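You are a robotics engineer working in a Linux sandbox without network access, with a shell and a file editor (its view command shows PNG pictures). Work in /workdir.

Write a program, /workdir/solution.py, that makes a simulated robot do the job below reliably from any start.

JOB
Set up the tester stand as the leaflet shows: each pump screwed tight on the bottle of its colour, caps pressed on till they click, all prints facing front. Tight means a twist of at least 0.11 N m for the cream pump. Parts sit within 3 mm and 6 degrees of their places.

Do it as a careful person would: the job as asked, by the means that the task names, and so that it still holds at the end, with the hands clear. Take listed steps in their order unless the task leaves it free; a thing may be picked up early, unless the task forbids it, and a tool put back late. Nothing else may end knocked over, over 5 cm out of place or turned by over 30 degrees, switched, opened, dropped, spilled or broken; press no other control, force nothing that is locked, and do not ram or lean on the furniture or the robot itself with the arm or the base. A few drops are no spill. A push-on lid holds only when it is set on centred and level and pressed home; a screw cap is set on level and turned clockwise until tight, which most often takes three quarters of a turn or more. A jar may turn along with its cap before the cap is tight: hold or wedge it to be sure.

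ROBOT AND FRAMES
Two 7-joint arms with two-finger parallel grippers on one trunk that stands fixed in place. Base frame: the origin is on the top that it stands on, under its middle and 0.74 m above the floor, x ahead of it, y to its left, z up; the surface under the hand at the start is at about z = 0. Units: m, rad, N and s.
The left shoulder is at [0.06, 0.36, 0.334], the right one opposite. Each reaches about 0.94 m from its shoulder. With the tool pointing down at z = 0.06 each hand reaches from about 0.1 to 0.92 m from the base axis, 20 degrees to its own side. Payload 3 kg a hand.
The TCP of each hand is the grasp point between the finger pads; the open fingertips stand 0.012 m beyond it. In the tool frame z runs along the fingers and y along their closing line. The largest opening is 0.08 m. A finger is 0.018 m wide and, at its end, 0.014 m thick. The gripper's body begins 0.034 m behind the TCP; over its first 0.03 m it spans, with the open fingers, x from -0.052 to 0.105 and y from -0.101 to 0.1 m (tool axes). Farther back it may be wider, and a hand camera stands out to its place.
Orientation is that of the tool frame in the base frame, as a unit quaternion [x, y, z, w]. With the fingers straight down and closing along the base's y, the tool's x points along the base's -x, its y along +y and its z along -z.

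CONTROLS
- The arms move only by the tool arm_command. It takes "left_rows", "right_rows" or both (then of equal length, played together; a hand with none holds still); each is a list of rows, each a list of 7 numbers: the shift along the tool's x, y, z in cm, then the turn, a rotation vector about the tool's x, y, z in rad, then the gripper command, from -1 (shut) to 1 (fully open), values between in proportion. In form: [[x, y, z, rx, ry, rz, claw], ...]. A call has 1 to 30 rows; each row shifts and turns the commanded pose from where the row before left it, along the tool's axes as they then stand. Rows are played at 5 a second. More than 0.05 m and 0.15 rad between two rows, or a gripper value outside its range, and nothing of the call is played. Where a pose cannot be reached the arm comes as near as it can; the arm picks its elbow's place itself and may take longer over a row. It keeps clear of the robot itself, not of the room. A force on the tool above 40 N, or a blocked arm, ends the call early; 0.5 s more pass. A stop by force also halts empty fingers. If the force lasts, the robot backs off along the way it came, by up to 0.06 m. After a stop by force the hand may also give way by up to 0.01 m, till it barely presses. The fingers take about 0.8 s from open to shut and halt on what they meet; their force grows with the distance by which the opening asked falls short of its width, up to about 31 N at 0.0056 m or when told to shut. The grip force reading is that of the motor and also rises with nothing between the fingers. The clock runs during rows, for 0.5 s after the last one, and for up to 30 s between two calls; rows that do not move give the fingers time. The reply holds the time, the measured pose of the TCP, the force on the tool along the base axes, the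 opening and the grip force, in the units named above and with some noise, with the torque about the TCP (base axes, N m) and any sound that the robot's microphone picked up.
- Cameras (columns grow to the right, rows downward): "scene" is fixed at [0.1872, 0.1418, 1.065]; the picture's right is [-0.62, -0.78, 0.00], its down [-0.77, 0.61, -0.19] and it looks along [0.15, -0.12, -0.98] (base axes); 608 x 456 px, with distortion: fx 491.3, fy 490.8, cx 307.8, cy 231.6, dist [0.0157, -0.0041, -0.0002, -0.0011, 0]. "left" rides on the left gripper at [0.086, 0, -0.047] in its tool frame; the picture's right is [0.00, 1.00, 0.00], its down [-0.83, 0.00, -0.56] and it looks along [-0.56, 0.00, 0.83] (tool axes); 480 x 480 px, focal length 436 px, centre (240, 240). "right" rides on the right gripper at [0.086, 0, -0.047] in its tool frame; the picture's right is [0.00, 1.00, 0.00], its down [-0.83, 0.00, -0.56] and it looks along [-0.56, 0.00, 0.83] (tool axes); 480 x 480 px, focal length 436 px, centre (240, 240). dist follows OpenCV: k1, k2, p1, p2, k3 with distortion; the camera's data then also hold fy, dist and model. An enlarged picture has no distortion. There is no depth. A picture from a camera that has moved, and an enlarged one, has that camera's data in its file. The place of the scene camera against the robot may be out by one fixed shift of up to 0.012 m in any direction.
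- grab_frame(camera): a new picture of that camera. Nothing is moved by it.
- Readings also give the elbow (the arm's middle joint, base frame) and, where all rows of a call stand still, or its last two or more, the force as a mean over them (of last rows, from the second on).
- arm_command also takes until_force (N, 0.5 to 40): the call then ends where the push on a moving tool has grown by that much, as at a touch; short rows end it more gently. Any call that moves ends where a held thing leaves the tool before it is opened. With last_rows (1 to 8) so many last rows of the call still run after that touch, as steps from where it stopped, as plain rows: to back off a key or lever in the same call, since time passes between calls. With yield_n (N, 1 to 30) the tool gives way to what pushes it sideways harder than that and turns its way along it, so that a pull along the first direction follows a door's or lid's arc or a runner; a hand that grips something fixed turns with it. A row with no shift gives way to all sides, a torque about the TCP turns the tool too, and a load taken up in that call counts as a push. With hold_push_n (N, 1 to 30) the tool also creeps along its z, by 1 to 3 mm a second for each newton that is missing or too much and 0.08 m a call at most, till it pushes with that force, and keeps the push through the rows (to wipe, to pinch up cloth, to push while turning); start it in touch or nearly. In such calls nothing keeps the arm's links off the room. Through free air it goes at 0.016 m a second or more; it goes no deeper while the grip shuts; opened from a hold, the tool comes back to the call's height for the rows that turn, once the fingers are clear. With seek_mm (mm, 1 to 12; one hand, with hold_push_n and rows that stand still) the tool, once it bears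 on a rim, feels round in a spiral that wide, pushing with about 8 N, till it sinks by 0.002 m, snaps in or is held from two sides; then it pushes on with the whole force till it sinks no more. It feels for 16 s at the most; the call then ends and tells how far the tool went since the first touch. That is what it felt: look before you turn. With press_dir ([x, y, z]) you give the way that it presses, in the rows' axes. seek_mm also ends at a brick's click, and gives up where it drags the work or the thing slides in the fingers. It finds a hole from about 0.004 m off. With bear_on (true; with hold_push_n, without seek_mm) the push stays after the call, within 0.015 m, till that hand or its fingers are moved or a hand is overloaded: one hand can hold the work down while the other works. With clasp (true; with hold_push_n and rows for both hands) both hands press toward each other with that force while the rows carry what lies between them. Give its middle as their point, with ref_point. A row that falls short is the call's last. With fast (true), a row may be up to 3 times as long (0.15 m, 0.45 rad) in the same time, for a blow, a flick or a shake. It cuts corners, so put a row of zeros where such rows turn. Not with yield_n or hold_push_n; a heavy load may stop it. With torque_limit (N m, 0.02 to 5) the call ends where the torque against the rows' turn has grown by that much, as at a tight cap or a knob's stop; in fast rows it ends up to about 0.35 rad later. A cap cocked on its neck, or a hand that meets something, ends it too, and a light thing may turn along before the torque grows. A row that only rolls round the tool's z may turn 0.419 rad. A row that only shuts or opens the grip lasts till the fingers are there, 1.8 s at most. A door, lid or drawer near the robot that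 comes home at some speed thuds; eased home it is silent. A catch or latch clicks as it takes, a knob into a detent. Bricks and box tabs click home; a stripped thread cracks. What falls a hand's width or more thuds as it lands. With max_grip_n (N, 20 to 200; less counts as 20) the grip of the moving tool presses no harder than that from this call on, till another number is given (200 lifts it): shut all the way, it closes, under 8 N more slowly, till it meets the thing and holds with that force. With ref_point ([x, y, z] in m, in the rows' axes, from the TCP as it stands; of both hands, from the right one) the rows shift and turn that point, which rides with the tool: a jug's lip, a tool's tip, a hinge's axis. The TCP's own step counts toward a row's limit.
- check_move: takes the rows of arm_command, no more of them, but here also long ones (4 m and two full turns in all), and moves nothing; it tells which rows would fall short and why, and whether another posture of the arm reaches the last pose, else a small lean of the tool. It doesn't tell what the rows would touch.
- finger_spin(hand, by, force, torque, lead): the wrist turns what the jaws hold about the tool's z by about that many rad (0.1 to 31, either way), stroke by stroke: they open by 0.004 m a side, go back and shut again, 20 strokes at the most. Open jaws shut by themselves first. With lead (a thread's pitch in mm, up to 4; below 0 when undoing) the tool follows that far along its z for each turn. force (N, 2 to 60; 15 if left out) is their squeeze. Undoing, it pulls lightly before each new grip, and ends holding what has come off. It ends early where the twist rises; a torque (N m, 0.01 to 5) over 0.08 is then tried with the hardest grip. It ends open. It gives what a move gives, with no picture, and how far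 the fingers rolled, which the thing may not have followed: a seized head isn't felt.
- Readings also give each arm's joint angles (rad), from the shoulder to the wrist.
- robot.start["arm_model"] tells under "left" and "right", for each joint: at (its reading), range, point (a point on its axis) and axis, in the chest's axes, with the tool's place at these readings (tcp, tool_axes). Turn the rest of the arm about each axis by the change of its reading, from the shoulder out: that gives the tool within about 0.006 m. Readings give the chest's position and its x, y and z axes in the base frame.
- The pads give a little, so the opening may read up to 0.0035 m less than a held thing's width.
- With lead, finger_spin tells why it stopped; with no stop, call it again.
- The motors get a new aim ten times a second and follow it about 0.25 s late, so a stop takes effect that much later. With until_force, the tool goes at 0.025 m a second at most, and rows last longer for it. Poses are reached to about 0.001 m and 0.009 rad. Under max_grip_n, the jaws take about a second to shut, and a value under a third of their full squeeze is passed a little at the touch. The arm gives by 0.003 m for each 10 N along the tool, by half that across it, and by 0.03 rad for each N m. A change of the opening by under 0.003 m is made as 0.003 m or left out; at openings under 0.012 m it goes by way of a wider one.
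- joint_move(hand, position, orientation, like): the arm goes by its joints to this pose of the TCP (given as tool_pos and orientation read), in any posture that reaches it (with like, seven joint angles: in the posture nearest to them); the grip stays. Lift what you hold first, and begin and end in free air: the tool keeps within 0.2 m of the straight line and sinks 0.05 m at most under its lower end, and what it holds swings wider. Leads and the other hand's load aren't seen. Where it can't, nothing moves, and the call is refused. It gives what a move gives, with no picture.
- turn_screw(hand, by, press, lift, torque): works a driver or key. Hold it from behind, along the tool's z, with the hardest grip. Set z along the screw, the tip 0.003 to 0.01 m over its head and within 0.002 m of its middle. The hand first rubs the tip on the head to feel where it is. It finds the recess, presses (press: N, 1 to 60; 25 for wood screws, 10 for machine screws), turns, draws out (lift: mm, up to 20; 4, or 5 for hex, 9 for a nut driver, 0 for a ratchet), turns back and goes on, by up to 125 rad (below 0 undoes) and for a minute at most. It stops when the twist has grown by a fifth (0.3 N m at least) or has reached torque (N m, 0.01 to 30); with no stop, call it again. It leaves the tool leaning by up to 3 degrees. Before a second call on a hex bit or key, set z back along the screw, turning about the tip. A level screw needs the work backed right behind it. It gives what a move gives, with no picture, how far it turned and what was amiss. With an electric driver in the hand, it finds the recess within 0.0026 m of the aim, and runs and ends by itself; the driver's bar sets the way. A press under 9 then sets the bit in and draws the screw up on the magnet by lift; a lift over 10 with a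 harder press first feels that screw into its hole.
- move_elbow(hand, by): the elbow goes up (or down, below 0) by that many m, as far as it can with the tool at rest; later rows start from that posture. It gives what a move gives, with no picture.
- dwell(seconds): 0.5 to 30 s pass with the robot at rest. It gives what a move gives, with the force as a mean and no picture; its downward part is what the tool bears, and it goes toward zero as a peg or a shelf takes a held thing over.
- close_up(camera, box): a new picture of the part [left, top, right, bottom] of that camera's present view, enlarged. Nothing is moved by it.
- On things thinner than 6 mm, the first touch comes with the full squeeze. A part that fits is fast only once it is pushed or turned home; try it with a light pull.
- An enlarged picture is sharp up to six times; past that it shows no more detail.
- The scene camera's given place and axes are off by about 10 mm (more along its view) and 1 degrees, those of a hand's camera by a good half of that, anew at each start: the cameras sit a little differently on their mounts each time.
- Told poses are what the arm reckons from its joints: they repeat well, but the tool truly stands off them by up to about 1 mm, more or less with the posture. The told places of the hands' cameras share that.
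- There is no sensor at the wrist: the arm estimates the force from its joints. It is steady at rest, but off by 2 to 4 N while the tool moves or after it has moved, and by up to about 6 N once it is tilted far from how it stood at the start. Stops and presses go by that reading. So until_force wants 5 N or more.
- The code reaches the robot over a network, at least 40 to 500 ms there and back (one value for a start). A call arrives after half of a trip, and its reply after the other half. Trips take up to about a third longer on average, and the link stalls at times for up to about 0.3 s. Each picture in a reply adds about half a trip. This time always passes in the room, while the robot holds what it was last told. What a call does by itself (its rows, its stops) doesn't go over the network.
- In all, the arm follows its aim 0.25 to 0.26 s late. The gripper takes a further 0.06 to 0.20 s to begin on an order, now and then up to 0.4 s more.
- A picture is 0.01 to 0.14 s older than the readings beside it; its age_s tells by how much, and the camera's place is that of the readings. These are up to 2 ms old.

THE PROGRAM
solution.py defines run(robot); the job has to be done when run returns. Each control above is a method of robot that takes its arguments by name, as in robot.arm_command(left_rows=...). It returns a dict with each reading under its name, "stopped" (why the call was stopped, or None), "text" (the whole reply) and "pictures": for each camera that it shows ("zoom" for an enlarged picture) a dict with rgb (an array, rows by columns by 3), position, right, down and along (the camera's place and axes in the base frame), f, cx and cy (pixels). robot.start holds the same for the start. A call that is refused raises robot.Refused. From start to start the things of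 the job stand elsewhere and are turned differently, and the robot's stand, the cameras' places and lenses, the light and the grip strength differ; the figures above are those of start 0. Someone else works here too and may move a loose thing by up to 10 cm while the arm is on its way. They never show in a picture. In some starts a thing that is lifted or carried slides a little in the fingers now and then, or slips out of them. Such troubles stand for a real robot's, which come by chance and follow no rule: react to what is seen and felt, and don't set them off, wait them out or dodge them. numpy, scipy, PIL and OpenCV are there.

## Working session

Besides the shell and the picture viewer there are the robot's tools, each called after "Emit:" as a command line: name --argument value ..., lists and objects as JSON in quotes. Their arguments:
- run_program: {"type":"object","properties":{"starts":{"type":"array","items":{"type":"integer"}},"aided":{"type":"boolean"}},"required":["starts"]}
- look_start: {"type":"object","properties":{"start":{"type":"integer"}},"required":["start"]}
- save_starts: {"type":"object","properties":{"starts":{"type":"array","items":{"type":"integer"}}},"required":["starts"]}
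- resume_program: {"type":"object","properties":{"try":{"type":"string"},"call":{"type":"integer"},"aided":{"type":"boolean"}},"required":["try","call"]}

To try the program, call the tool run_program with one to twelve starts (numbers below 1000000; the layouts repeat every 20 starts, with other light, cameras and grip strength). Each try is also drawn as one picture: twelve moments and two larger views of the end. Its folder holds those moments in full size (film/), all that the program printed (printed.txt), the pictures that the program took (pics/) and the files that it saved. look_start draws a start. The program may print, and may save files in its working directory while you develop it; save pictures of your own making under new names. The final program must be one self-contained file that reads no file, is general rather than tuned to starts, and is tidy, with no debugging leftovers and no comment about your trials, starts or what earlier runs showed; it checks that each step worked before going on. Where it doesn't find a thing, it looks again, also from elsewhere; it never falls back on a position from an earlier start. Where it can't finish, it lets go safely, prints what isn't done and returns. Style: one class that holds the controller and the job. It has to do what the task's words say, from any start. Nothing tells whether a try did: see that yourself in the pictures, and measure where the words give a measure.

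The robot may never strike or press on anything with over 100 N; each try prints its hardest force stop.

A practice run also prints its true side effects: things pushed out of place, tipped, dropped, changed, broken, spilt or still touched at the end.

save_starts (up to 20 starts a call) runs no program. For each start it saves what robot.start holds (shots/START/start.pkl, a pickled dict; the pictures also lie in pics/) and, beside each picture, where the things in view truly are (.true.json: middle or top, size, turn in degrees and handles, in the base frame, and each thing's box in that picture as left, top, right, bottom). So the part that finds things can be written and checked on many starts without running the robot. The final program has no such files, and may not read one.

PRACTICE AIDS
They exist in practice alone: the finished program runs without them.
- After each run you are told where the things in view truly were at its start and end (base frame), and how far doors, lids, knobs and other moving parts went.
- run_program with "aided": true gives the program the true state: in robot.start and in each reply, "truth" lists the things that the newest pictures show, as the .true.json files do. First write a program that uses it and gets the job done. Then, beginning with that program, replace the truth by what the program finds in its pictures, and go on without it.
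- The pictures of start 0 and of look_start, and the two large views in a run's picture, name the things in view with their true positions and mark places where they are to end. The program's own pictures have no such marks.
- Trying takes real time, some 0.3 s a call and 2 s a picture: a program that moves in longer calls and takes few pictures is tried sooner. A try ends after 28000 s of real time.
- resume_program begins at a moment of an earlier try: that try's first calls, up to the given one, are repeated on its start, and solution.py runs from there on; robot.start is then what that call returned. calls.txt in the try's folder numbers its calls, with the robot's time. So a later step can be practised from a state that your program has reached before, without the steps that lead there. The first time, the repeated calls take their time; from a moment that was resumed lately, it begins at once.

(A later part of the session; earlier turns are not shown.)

```bash
cd /workdir && cat runs/048*/notes.txt; cat src/40_job.py
```

```text
[7 506s p3]    locate rest False
[7 506s p3]    locate card ('up [-0.   -0.71  0.7 ] merit 0.95', 'err [0.  0.5 0.7] yaw 0.0 tilt 45.4/45')
[7 506s p3]    locate block False
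[9 515s p4]    locate rest False
[9 515s p4]    locate block False
[21 533s p10]    locate rest ('up [ 0. -0.  1.] merit 0.88', '')
[21 533s p10]    locate block False
[31 550s p15] REFUSED joint_move it found no way there; nothing moved
[31 550s p15] REFUSED joint_move it found no way there; nothing moved
[31 550s p15] REFUSED joint_move it found no way there; nothing moved
[31 550s p15] REFUSED joint_move it found no way there; nothing moved
[39 577s p16]    locate block False
[58 607s p23]    locate block False
[58 607s p23] SETBACK no arm can move the card
[62 614s p25]    locate card ('up [-0.   -0.71  0.7 ] merit 0.92', 'err [-0.1  0.9  0. ] yaw 0.0 tilt 45.4/45')
[62 614s p25]    locate block False
[64 617s p26]    locate block False
[76 641s p32]    locate block False
[94 676s p38]    locate block False
[97 685s p38] REFUSED joint_move it found no way there; nothing moved
[113 708s p45]    locate block False
[113 708s p45] SETBACK no arm can move the card
[117 717s p47]    locate rest False
[117 717s p47]    locate card ('up [0.   0.71 0.7 ] merit 0.91', 'err [0.2 0.4 1.1] yaw -180.0 tilt 45.3/45')
[117 717s p47]    locate block False
[119 724s p48]    locate rest ('up [-0. -0.  1.] merit 0.78', 'err [ 24.6 -30.    0. ] yaw 0.5 tilt 0.0/0')
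[119 724s p48]    locate block False
[131 744s p54]    locate block False
[149 779s p60]    locate block False
[169 816s p67]    locate block False
[169 816s p67] SETBACK no arm can move the card
[173 825s p69]    locate rest False
[173 825s p69]    locate card ('up [-0.   -0.71  0.7 ] merit 0.92', 'err [-0.1  0.5  0.9] yaw 0.0 tilt 45.4/45')
[173 825s p69]    locate block False
[175 830s p70]    locate rest ('up [ 0. -0.  1.] merit 0.79', '')
[175 830s p70]    locate block False
[192 859s p76]    locate block False
[210 894s p82]    locate block False
[231 936s p89]    locate block False
[231 936s p89] SETBACK no arm can move the card
[235 944s p91]    locate rest False
[235 944s p91]    locate card ('up [0.   0.71 0.7 ] merit 0.93', 'err [-0.3  0.6  0.4] yaw -180.0 tilt 45.4/45')
[235 944s p91]    locate block False
[237 949s p92]    locate rest ('up [-0. -0.  1.] merit 0.75', '')
[237 949s p92]    locate block False
[249 972s p98]    locate block False
[269 1016s p104]    locate block False
[290 1050s p111]    locate block False
[290 1050s p111] SETBACK no arm can move the card
[291 1054s p111] LEFT ['the card in its slot']
[291 1054s p111] real 530s cpu 90s pictures 111

    # Finding a thing again

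    def middle(self, thing):
        return apply(thing.pose, thing.shape.middle[None])[0]

    def gone(self, thing, views):
        """Whether the pictures show a thing's place without it; if it is there, its pose is refined."""
        return self.support(thing, views, thing.pose)[1] > 15 and not self.confirm(thing, views)

    def search(self, thing, views=()):
        """Finds a thing that has moved, and whatever moved with it: near its last place, or anywhere."""
        self.lose(thing)
        views, self.floor = list(views), TALLEST if thing.kind == "card" else HIGH - 0.015
        try:
            for leans in () if thing.last_seen is None else ((0, 15), (30, 40), (45, 55)):
                headings = self.random.uniform(0, 2 * np.pi, 4) if leans[0] > 40 else None
                views += self.look_at(thing.last_seen, max(0.38, 1.8 * thing.shape.size), leans=leans, headings=headings)
                if leans[0]:
                    for other in self.things.values():
                        if other.colour and not other.stage and other.pose is not None and self.gone(other, views):
                            self.lose(other)
                    self.take_stock(views)
                    if not self.missing():
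                        return
            self.survey()
        finally:
            self.floor = 0.0
        if thing.pose is None:
            raise DeadEnd(f"the {thing.name} was not found")

    def inspect(self, thing):
        """Looks at a thing's faces till it is clear which of them bears its mark."""
        if thing.pose is None:
            self.search(thing)
        for sides in ((0, 180), (0, -30, 30), (150, 180, 210), (-45, 45), (135, 225)):
            if self.certainty(thing) > 0.8:
                return
            points, normal = MARKS[thing.kind]
            x, y, z = thing.pose[:3, :3] @ normal
            angles = ({"leans": (0, 20)} if abs(z) > 0.7 else
                      {"leans": (50, 35), "headings": np.arctan2(-y, -x) + np.array(sides) * DEGREE})
            views = self.look_at(apply(thing.pose, points).mean(0), 0.2 + thing.shape.size / 2, thing=thing, **angles)
            if self.gone(thing, views):
                self.search(thing, views)
            else:
                self.read_mark(thing, views)

    # Choosing grasps

    @staticmethod
    def grip_width(thing, grasp):
        return np.ptp(thing.shape.boxes[0], axis=0)[abs(grasp[:3, 1]).argmax()]

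    @staticmethod
    def across(thing):
        """The level axis of a fallen part along which the fingers can close on it."""
        extent = np.ptp(thing.shape.boxes[0], axis=0)
        return next(axis for axis in (Y, X, UP) if abs(thing.pose[2, :3] @ axis) < 0.72 and extent @ axis < 0.05)

    def grasps(self, thing, goal):
        """Sets of tool poses in a part's frame, with their lean, that take it as it lies and
        can set it down with the side goal up."""
        kind = HANDLING[thing.kind]
        if upright(thing.pose) or thing.kind == "card":
            for lean in kind.pitches:
                higher = tip_depth(lean * DEGREE) - tip_depth(0)
                yield lean, [shift(x * MM - kind.ahead * np.sin(pitch * DEGREE), 0, height * MM + higher)
                             @ pointing(yaw * DEGREE, pitch * DEGREE)
                             for (x, height, yaw), pitch in product(kind.grips, {lean, -lean})]
            return
        across, up, (low, high) = self.across(thing), thing.pose[2, :3], thing.shape.boxes[0]
        up = unit(up - across * (up @ across))
        swing = angle_about(across, up, goal)
        if abs(goal @ across) > 0.5 or abs(swing) > 2.2:
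            return
        for lean in (45, 35, 55, 25) if abs(swing) > 0.8 else (0, 20, -20, 35, -35, 50, -50):
            back = about(across, np.copysign(1, swing) * lean * DEGREE) @ up
            point = (low + high) / 2
            for side in {tuple(np.round(up)), tuple(np.round(goal))}:
                half = np.abs(side) @ (high - low) / 2
                lowest = tip_depth(np.arccos(np.clip(back @ side, 0, 1))) + 0.0025 - kind.rests_at * (side[2] > 0)
                point = point + np.multiply(side, max(half - tip_depth(0), lowest - half))
            yield abs(lean), [frame(point, turn_of(np.column_stack([np.cross(back, line), line, -back])))
                              for line in (across, -across)]

    def rough_grasps(self, thing):
        """Grasps that merely get hold of a thing in an awkward place, the surest first. Each comes
        with the turn that the closing fingers give the thing, and with how far they must open."""
        low, high = thing.shape.boxes[0]
        half, found = (high - low) / 2, []
        for across in np.eye(3)[(abs(thing.pose[2, :3]) < 0.72) & (half < 0.025)]:
            up = unit(thing.pose[2, :3] * (1 - across))
            along = np.eye(3)[(half * (1 - across)).argmax()]
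            reach = half @ along - 0.009
            for skew, roll in product((0, -25, 25, -45, 45), (0, -20, 20, -32, 32)):
                twist = spin(z=skew * DEGREE) @ spin(x=roll * DEGREE)
                spare = (half @ across + 0.01 * np.sqrt(1 - twist[1, 1] ** 2)) / twist[1, 1] - half @ across + 0.005
                costs, grasps = [], []
                for pitch, line in product(range(-60, 61, 15), (across, -across)):
                    back = about(across, pitch * DEGREE) @ up
                    turn = frame(turn=turn_of(np.column_stack([np.cross(back, line), line, -back])))
                    for off, out in product(np.linspace(-reach, reach, int(reach / 0.006) * 2 + 3)[1:-1],
                                            (0.002, 0.007) if thing.shape.round else (0.002, 0.007, 0.013)):
                        costs.append((abs(skew) + abs(roll) + abs(pitch) / 2) / 10 + abs(off) / 0.03 + out / 0.01)
                        grasps.append(shift(*low + half + off * along + out * back) @ turn)
                hand, grasps = self.hand_balls(2 * (half @ across + spare)), np.array(grasps)
                gaps = self.room_gaps(apply(thing.pose @ grasps @ twist, hand[:, :3]), hand[:, 3], floor=0).min(1)
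                costs = costs + 500 * np.maximum(0.004 - gaps, 0) + self.random.random(len(gaps))
                found += [(costs[k], grasps[k], grasps[k] @ twist @ inverse(grasps[k]), spare)
                          for k in np.argsort(costs) if gaps[k] > 0.001 and half @ across + spare < OPEN / 2][:12]
        return [choice[1:] for choice in sorted(found, key=lambda choice: choice[0])]

    def carrying_height(self, thing, tool, loaded, over=STRAIGHT):
        """How far a hand lifts a thing from this tool pose: just till it has room all round,
        so that a fall does little harm. The wide card goes over the other things."""
        heights = (HIGH if thing.kind == "card" else HANDLING[thing.kind].clear) + np.arange(0.01, 0.12, 0.01)
        line = np.array([over(z) @ tool for z in heights])
        gaps = self.room_gaps(apply(line, loaded[:, :3]), loaded[:, 3], [thing]).min(1)
        return heights[np.minimum(gaps, 0.045).argmax()]

    def access(self, arm, thing, pose, grasp, spare, skip=(), taking=False):
        """The best way for an arm to bring a grasp down on a thing in this pose, with the
        fingers so much wider than it; None if there is none. It comes straight down; to take
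        the thing, also slanted along the fingers or, into a holder, with a small step."""
        kind, other = HANDLING[thing.kind], self.other(arm)
        opening = self.grip_width(thing, grasp) + 2 * spare
        hand, loaded = self.hand_balls(opening), self.hand_balls(opening, thing, grasp)
        spins = thing.shape.round and abs(pose[2, 2]) > 0.98
        leaning_card = thing.kind == "card" and not on_edge(pose)
        turns = np.array([spin(z=yaw * DEGREE) for yaw in range(0, 360 if spins else 1, 10)])
        gaps = self.room_gaps(apply(pose @ turns @ grasp, hand[:, :3]), hand[:, 3], [thing, *skip]).min(1)
        bottom, load, ways = apply(pose, thing.shape.corners)[:, 2].min(), loaded[len(hand):], []
        for tier, high in enumerate((max(HIGH - bottom, kind.clear + 0.03), HIGH + 0.035 - bottom, kind.clear)):
            for turn, bent in product(turns[gaps > 0.001], {leaning_card, taking}):
                tool = pose @ turn @ grasp
                top = high if tier or taking else min(high, self.carrying_height(thing, tool, loaded))
                over = partial(raised, tool[:3, 2] / min(tool[2, 2], -0.5) if bent and not skip else UP,
                               -0.005 * self.stand.pose[:3, 1] * (bent and bool(skip)))
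                line = np.array([over(z) @ tool for z in np.linspace(top, 0, 17)])
                gap, zone = self.hand_gaps(line, hand, [thing, *skip])
                if gap < 0.001 or zone < -0.015 - self.leeway(arm) or self.hand_gaps(line[-1:], HAND)[0] < 0.001:
                    continue
                free = self.room_gaps(apply(line, load[:, :3]), load[:, 3], [thing, *skip], within=0.0)
                scrape = (free[-1].min() - free.min()) * taking
                found = scrape < 0.005 and self.best_posture(arm, line[::4], loaded, [thing],
                                                             None if other.load else self.parking(other))
                if found:
                    cost = (found[0] + 250 * max(0.012 - min(gap, zone), 0) + 3 * (zone < 0)
                            + 1000 * (scrape + max(0.004 - gap, 0)) + tier / 2 + bent)
                    ways.append(Record(cost=cost, posture=found[1], spot=pose, turn=turn, over=over, top=top,
                                       opening=opening, gap=gap))
            if ways:
                return min(ways, key=lambda way: way.cost)
        return None

    def way_in(self, thing, seat, base, arm, grasp):
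        return self.access(arm, thing, seat, grasp, HANDLING[thing.kind].spare, [] if base is self.stand else [base])

    def plan(self, thing, onward, goal=UP):
        """The arm, the grasp and the way down to a thing, or None. onward gives the way to its
        next place, if any, for an arm and a grasp; there it will have the side goal up."""
        plans, held_by = [], []
        if thing.kind in HOLDERS and (on_edge if thing.kind == "card" else upright)(thing.pose):
            held_by = [self.things[HOLDERS[thing.kind][0]]]
        for lean, grasps in self.grasps(thing, goal):
            for arm, grasp in product(self.arms.values(), grasps):
                take = self.access(arm, thing, thing.pose, grasp, 0.011, held_by, taking=True)
                if not take or take.gap < 0.006:
                    narrow = self.access(arm, thing, thing.pose, grasp, 0.004, held_by, taking=True)
                    take = narrow if narrow and (not take or narrow.gap > take.gap + 0.001) else take
                give = take and (onward(arm, grasp) if onward else take)
                if give:
                    cost = (take.cost + give.cost + 0.5 * abs(take.posture - give.posture) @ LEVERS
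                            + (abs(grasp[0, 3]) + grasp[2, 3] * (thing.kind == "block")) / 0.04
                            + 0.6 * (arm is not self.active) + lean / 12 * upright(thing.pose))
                    plans.append((cost, arm, grasp, take))
            if plans and min(plan[0] for plan in plans) < 5.5 + lean / 8:
                break
        return min(plans, key=lambda plan: plan[0])[1:] if plans else None

    def rough_plan(self, thing, onward):
        """As plan, for a thing that none of the usual grasps reaches."""
        for grasp, turn, spare in self.rough_grasps(thing):
            ways = [(arm, self.access(arm, thing, thing.pose @ turn, grasp, spare, taking=True))
                    for arm in self.arms.values()]
            for arm, way in sorted((found for found in ways if found[1]), key=lambda found: found[1].cost):
                if onward(arm, grasp):
                    way.turn = turn @ way.turn
                    return arm, grasp, way
        return None

    # Taking and setting down

    def take(self, thing, arm, grasp, way):
        """Picks a thing up, after looking at it from above and from close by."""
        self.take_turn(arm, way.posture)
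        self.set_fingers(arm, way.opening)
        views = []
        near = apply(thing.pose, thing.shape.corners)[:, 2].max() - (thing.pose @ grasp)[2, 3] + 0.025
< truncated lines 252-303 >
... tool, fits = arm.load, self.tool(arm), []
        reaches = (-0.003, -0.002, 0, 0) if thing.kind == "card" else (0.005, 0.003, -0.002, -0.001, 0, 0)
        for aside, down, turn in product((0, -0.005, 0.005), (0, 0.005), np.array((0, -0.008, 0.008)) / thing.shape.size):
            pose = shift(z=-down) @ tool @ frame(aside * X, turn * Y) @ inverse(arm.firm_grasp)
            pose = self.fit(thing, views, pose, IN_HAND, reaches, tool)
            slide = inverse(tool) @ pose @ arm.firm_grasp
            merit = np.mean([self.merit(thing, [view], pose) for view in views])
            fits.append((merit - length(slide[:3, 3]) / 0.07 - length(turn_of(slide)) / 2, pose))
        score, pose = max(fits, key=lambda fit: fit[0])
        if score < 0.25:
            raise Setback(f"the {thing.name} cannot be made out in the fingers")
        arm.grasp = arm.firm_grasp = inverse(pose) @ tool

    def measure_load(self, arm, base):
        """Measures the held part, and tells where this arm's camera sees the thing under it.
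        That camera shows a slide but hardly its extent, and the card only edge-on: then the
        other hand looks from the side."""
        thing, tool, views = arm.load, self.tool(arm), [self.snapshot(arm.hand)]
        seen, firm = self.refit(base, views), tool @ inverse(arm.firm_grasp)
        pose = self.fit(thing, views, firm, LEVEL, (0.004, 0.002, -0.002, -0.0015, -0.001, 0, 0))
        slide = length((pose - firm)[:3, 3] @ tool[:3, :3] * [1, 0.5, 1])
        snug = thing.kind != "card" and self.snugness(thing, views, pose, 0.0005) > 0.5
        side_views = [] if snug and slide < 0.0016 else self.side_view(arm)
        if snug and slide < 0.003 and not side_views:
            arm.grasp = inverse(pose) @ tool
        else:
            for view in side_views:
                view.error = inverse(self.eye(view)) @ seen @ inverse(self.refit(base, [view])) @ self.eye(view)
                views.append(view)
            self.measure_slide(arm, views)
        thing.pose = self.tool(arm) @ inverse(arm.grasp)
        return seen

    def hover(self, arm, seat, base):
        """Brings the held part down to just over its seat, measuring on the way. Gives the
        way taken and the seat as this arm has to aim at it."""
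        thing = arm.load
        for _ in range(4):
            way, planned = self.way_in(thing, seat, base, arm, arm.grasp), arm.grasp
            if not way:
                raise NoWay(f"the {thing.name} cannot be set in as it lies in the fingers")
            self.take_turn(arm, way.posture)
            target = seat @ way.turn
            for height in (way.top, HANDLING[thing.kind].hover):
                self.approach(arm, shift(z=height) @ target @ arm.grasp)
                seen = self.measure_load(arm, base) @ inverse(base.pose) @ seat
                target = shift(*(seen - seat)[:3, 3]) @ seat @ way.turn
                slide = inverse(planned) @ arm.grasp
                if length(slide[:3, 3]) > 0.004 or length(turn_of(slide)) > 0.05:
                    self.rise(arm, way.top - height)
                    break
            else:
                self.settle(arm, shift(z=height) @ target @ arm.grasp, inverse(arm.grasp)[:3, 3])
                return way, target
        raise Setback(f"the {thing.name} keeps sliding in the fingers")

    def set_in(self, arm, seat, base):
        """Lowers the held part till it rests in its seat. If it catches on the rim, it is lifted
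        a little and tried again, and then all round that place."""
        thing, kind = arm.load, HANDLING[arm.load.kind]
        way, target = self.hover(arm, seat, base)
        over_rim = shift(z=kind.rests_at + kind.rim + 0.004)
        self.approach(arm, over_rim @ target @ arm.grasp)
        for aside in np.vstack([circle(0, 0, 2), circle(1.6, 0, 6)]):
            tool = shift(*aside) @ target @ arm.grasp
            self.settle(arm, over_rim @ tool, inverse(arm.grasp)[:3, 3])
            self.glide(arm, shift(z=kind.aim) @ tool, 0.002, touch=8)
            if thing.pose[2, 3] - seat[2, 3] - kind.rests_at < min(kind.rim / 2, 0.005):
                return way
        raise Setback(f"the {thing.name} does not go into its seat")

    def ease_off(self, arm, cap):
        """Opens the fingers a little. While the light cap clings to one of them, they shut and try again."""
        for _ in range(4):
            self.set_fingers(arm, arm.held_width + 0.012, rows=3)
            if self.snugness(cap, [self.snapshot(arm.hand)], cap.pose, MM) > 0.5:
                return
            self.set_fingers(arm, 0.0)

    def let_go(self, arm, way):
        """Opens the fingers and rises; gives pictures of the part from close by and from above."""
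        thing, arm.load, views, start = arm.load, None, [], self.tool(arm)
        if thing and thing.kind == "cap":
            self.ease_off(arm, thing)
        self.set_fingers(arm, way.opening, rows=3)
        for height in (0.04, way.top):
            self.glide(arm, way.over(height) @ start)
            views.append(self.snapshot(arm.hand))
        return views

    def set_down(self, arm, way):
        """Sets the held part on a spot, where it has to be looked for afresh."""
        thing, tool = arm.load, way.spot @ way.turn @ arm.grasp
        self.take_turn(arm, way.posture)
        self.settle(arm, way.over(way.top) @ tool, inverse(arm.grasp)[:3, 3])
        self.approach(arm, way.over(0.03) @ tool)
        self.glide(arm, shift(z=-0.002) @ tool, 0.003, touch=6)
        if self.tool(arm)[2, 3] > tool[2, 3] + 0.012:
            raise Setback(f"the {thing.name} cannot be set down")
        self.let_go(arm, way)
        self.lose(thing)

    # Moving a part that cannot go straight to its seat

    @contextmanager
    def imagining(self, poses):
        """Lets the planner see things, given by name, in other poses."""
        before = {name: self.things[name].pose for name in poses}
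        try:
            for name, pose in poses.items():
                self.things[name].pose = pose
            yield
        finally:
            for name, pose in before.items():
                self.things[name].pose = pose

    def free_room(self, thing, poses):
        """How far a thing in each of these poses is from other things, the robot's bases and
        the ends of the table."""
        room = self.room_gaps(apply(poses, thing.shape.corners), 0.0, [thing], within=0.1).min(1)
        places = apply(poses, thing.shape.middle[None])[:, 0] * [1, 1, 0]
        for base, radius in ((0, 0.14), *((arm.base, 0.17) for arm in self.arms.values())):
            room = np.minimum(room, (length(places - base) - radius) * 0.7)
        x, y, _ = apply(inverse(self.stand.pose), places).T
        return np.minimum.reduce([room, 0.66 - abs(x), y + 0.38, 0.22 - y])

    def free_spots(self, thing, rest):
        """Frames on the table before the stand with room for a thing that lies so, the roomiest first."""
        yaws = (0,) if thing.shape.round and abs(rest[2, 2]) > 0.98 else range(0, 360, 45)
        spots = self.stand.pose @ np.array([frame((x, y, 0), yaw * DEGREE * UP) for x, y, yaw in product(
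            np.arange(-0.55, 0.56, 0.05), np.arange(-0.33, 0.13, 0.05), yaws)])
        room = self.free_room(thing, spots @ rest)
        detour = sum(length(spots[:, :3, 3] - other.pose[:3, 3]) for other in (thing, self.stand))
        order = np.argsort(0.04 * detour - room + 0.01 * self.random.random(len(room)))
        return spots[order[room[order] > 0.012]]

    def quarter_turns(self, thing):
        """The sides of a fallen part to turn upward next. A cap may be let go short of that, and tip."""
        if upright(thing.pose):
            return []
        up = upper_side(thing.pose)
        side = np.cross(self.across(thing), up)
        sides = [UP] if abs(side[2]) > 0.5 else [side, -side]
        if thing.kind == "cap":
            sides += [unit(side + 0.36 * up) for side in sides]
        return [] if thing.kind == "pump" else sides

    def plan_move(self, thing, goal, onward, later, rough):
        """A plan to set a thing down with the side goal up, on a spot from which it can go on
        once the things in later stand as given there; with the way down to that spot."""
        rest = resting(thing.shape, goal)
        spots = self.free_spots(thing, rest)

        @cache
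        def leads_on(index):
            with self.imagining({**later, thing.name: spots[index] @ resting(thing.shape, np.round(goal))}):
                return bool(any(self.plan(thing, None, side) for side in self.quarter_turns(thing))
                            or self.plan(thing, onward))

        def way_down(arm, grasp):
            best = None
            for index in np.flatnonzero(length(spots[:, :3, 3] - arm.base) < 0.7)[:100]:
                way = self.access(arm, thing, spots[index] @ rest, grasp, 0.008)
                if way and (not best or way.cost < best.cost - 1) and leads_on(index):
                    best = way
                if best and best.cost < 4:
                    break
            return best

        plan = self.plan(thing, way_down, goal) or (rough and self.rough_plan(thing, way_down))
        return plan and (*plan, way_down(*plan[:2]))

    def drag_ways(self, thing):
        """Level shifts that take a thing past all others to more room, the best first."""
        low, high = thing.shape.boxes[0]
        body = apply(thing.pose, (low + high) / 2 + 0.42 * (high - low) * np.array(
            list(product(np.linspace(-1, 1, 5), repeat=3))))
        body = body[self.room_gaps(body, 0.0, [thing]) > 0] + 0.002 * UP
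        ways = np.concatenate([circle(far, 0, 24) for far in (40, 80, 130, 190, 260)])
        gains = self.free_room(thing, np.array([shift(*way) for way in ways]) @ thing.pose)
        gains -= self.free_room(thing, thing.pose[None])
        return [ways[index] for index in np.argsort(0.15 * length(ways) - gains) if gains[index] > 0.005
                and self.room_gaps(body + np.linspace(0, ways[index], 60)[:, None], 0.0, [thing]).min() > 0]

    def way_up(self, thing, touch):
        """The least gap of shut fingers that leave a thing's top, straight up or slanted, and the pose
        in which they are then clear of all."""
        hand, height, ways = self.hand_balls(0.0), max(HIGH - touch[2, 3], 0.04), []
        for rise in (UP, touch[:3, 2] / touch[2, 2], UP - 0.5 * self.stand.pose[:3, 1]):
            over = shift(*rise * height) @ touch
            ways.append((min(0.012, *self.hand_gaps(np.linspace(over, touch, 13), hand, [thing])), over))
        return max(ways, key=lambda way: way[0])

    def drag_holds(self, thing):
        """Tool poses that put the shut fingers on a thing's top, as (cost, pose over it, pose), the best first."""
        low, high = thing.shape.boxes[0]
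        half, hand, holds = (high - low) / 2, self.hand_balls(0.0), []
        along = np.eye(3)[half.argmax()] * (half.max() - 0.006)
        for part, yaw, pitch in product((0, 0.6, -0.6, 1, -1), range(0, 360, 10), range(-64, 65, 8)):
            top = apply(thing.pose, (low + half + part * along)[None])[0]
            top[2] += (half / (abs(thing.pose[2, :3]) + 1e-9)).min()
            touch = shift(*top) @ touching(yaw * DEGREE, pitch * DEGREE)
            if min(self.hand_gaps(touch[None], hand, [thing])) > 0.002:
                gap, over = self.way_up(thing, touch)
                holds += [(abs(pitch) / 15 + abs(part) - 400 * gap, over, touch)] if gap > 0.002 else []
        return sorted(holds, key=lambda hold: hold[0] + self.random.random())[:200]

    def plan_drag(self, thing):
        """The arm, its posture and the tool's poses to drag a thing by its top: over it, on it,
        at the way's end and over that. None if there is no such way."""
        hand, holds = self.hand_balls(0.0), self.drag_holds(thing)
        for way in self.drag_ways(thing)[:40]:
            plans = []
            for cost, over, touch in holds:
                end = shift(*way) @ touch
                if len(plans) < 6 and min(self.hand_gaps(np.linspace(touch, end, 16), hand, [thing])) > 0.002:
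                    gap, away = self.way_up(thing, end)
                    poses = [over, touch, end, away]
                    line = np.linspace(poses[:-1], poses[1:], 3, endpoint=False, axis=1).reshape(-1, 4, 4)
                    for arm in self.arms.values() if gap > 0.002 else ():
                        found = self.best_posture(arm, line, hand, [thing], self.parking(self.other(arm)))
                        plans += [(found[0] + cost, arm, found[1], poses)] if found else []
            if plans:
                return min(plans, key=lambda plan: plan[0])[1:]
        return None

    def drag(self, thing, arm, posture, poses):
        """Presses lightly on a thing with shut fingers and draws it along."""
        over, touch, end, away = poses
        self.take_turn(arm, posture)
        self.set_fingers(arm, 0.0)
        self.lose(thing)
        near = shift(*unit((over - touch)[:3, 3]) * 0.006) @ touch
        self.approach(arm, near)
        self.settle(arm, near)
        if not self.glide(arm, touch + (touch - near), 0.0005, touch=6):
            raise Setback(f"the fingers do not feel the {thing.name}")
        thing.last_seen = thing.last_seen + (end - touch)[:3, 3] / 2
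        end[2, 3] = self.tool(arm)[2, 3]
        press = [np.append(-0.0005 * touch[2, :3], np.zeros(3))] * 5
        try:
            self.play(arm, press + self.steps_to(arm, end, 0.005), until_force=25)
        finally:
            arm.above = self.way_up(thing, self.tool(arm))[1]
        self.glide(arm, arm.above)

    def relocate(self, thing, onward, later):
        """Turns a thing toward upright, or else carries or drags it to a better spot."""
        loose = thing.kind not in HOLDERS or (thing.kind == "pump" and not upright(thing.pose))
        same = upper_side(thing.pose)
        for goal in (*self.quarter_turns(thing), same) if loose else ():
            plan = self.plan_move(thing, goal, onward, later, rough=goal is same)
            if plan:
                arm, grasp, way, way_down = plan
                self.take(thing, arm, grasp, way)
                return self.set_down(arm, way_down)
        plan = loose and self.plan_drag(thing)
        if not plan:
            self.lose(thing)
            raise DeadEnd(f"no arm can move the {thing.name}")
        return self.drag(thing, *plan)

    def fetch(self, thing, onward):
        """Picks a thing up so that it can go to its seat; gives the arm that holds it."""
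        for _ in range(5):
            self.inspect(thing)
            plan = self.certainty(thing) > 0.2 and self.plan(thing, onward)
            if plan:
                self.take(thing, *plan)
                return plan[0]
            self.relocate(thing, onward, {})
        raise Setback(f"the {thing.name} does not come to lie as it is needed")
```

```bash
cd /workdir && cp -r src src_048 && ./build.sh dev.py r_full.py && sed -n 248,306p src/40_job.py && cat src/90_run.py && df -h . | tail -1
```

```text
        return []

    def measure_slide(self, arm, views):
        """Finds how the held part lies in the fingers; a small slide is likelier than a large one."""
        thing, tool, fits = arm.load, self.tool(arm), []
        reaches = (-0.003, -0.002, 0, 0) if thing.kind == "card" else (0.005, 0.003, -0.002, -0.001, 0, 0)
        for aside, down, turn in product((0, -0.005, 0.005), (0, 0.005), np.array((0, -0.008, 0.008)) / thing.shape.size):
            pose = shift(z=-down) @ tool @ frame(aside * X, turn * Y) @ inverse(arm.firm_grasp)
            pose = self.fit(thing, views, pose, IN_HAND, reaches, tool)
            slide = inverse(tool) @ pose @ arm.firm_grasp
            merit = np.mean([self.merit(thing, [view], pose) for view in views])
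            fits.append((merit - length(slide[:3, 3]) / 0.07 - length(turn_of(slide)) / 2, pose))
        score, pose = max(fits, key=lambda fit: fit[0])
        if score < 0.25:
            raise Setback(f"the {thing.name} cannot be made out in the fingers")
        arm.grasp = arm.firm_grasp = inverse(pose) @ tool

    def measure_load(self, arm, base):
        """Measures the held part, and tells where this arm's camera sees the thing under it.
        That camera shows a slide but hardly its extent, and the card only edge-on: then the
        other hand looks from the side."""
        thing, tool, views = arm.load, self.tool(arm), [self.snapshot(arm.hand)]
        seen, firm = self.refit(base, views), tool @ inverse(arm.firm_grasp)
        pose = self.fit(thing, views, firm, LEVEL, (0.004, 0.002, -0.002, -0.0015, -0.001, 0, 0))
        slide = length((pose - firm)[:3, 3] @ tool[:3, :3] * [1, 0.5, 1])
        snug = thing.kind != "card" and self.snugness(thing, views, pose, 0.0005) > 0.5
        side_views = [] if snug and slide < 0.0016 else self.side_view(arm)
        if snug and slide < 0.003 and not side_views:
            arm.grasp = inverse(pose) @ tool
        else:
            for view in side_views:
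                view.error = inverse(self.eye(view)) @ seen @ inverse(self.refit(base, [view])) @ self.eye(view)
                views.append(view)
            self.measure_slide(arm, views)
        thing.pose = self.tool(arm) @ inverse(arm.grasp)
        return seen

    def hover(self, arm, seat, base):
        """Brings the held part down to just over its seat, measuring on the way. Gives the
        way taken and the seat as this arm has to aim at it."""
        thing = arm.load
        for _ in range(4):
            way, planned = self.way_in(thing, seat, base, arm, arm.grasp), arm.grasp
            if not way:
                raise NoWay(f"the {thing.name} cannot be set in as it lies in the fingers")
            self.take_turn(arm, way.posture)
            target = seat @ way.turn
            for height in (way.top, HANDLING[thing.kind].hover):
                self.approach(arm, shift(z=height) @ target @ arm.grasp)
                seen = self.measure_load(arm, base) @ inverse(base.pose) @ seat
                target = shift(*(seen - seat)[:3, 3]) @ seat @ way.turn
                slide = inverse(planned) @ arm.grasp
                if length(slide[:3, 3]) > 0.004 or length(turn_of(slide)) > 0.05:
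                    self.rise(arm, way.top - height)
                    break
            else:
                self.settle(arm, shift(z=height) @ target @ arm.grasp, inverse(arm.grasp)[:3, 3])
                return way, target
        raise Setback(f"the {thing.name} keeps sliding in the fingers")


def run(robot):
    undone = TesterStandJob(robot).work()
    print(f"Not done: {'; '.join(undone)}." if undone else "The tester stand is set up.")
/dev/vda        252G  9.5G   72G  12% /
```

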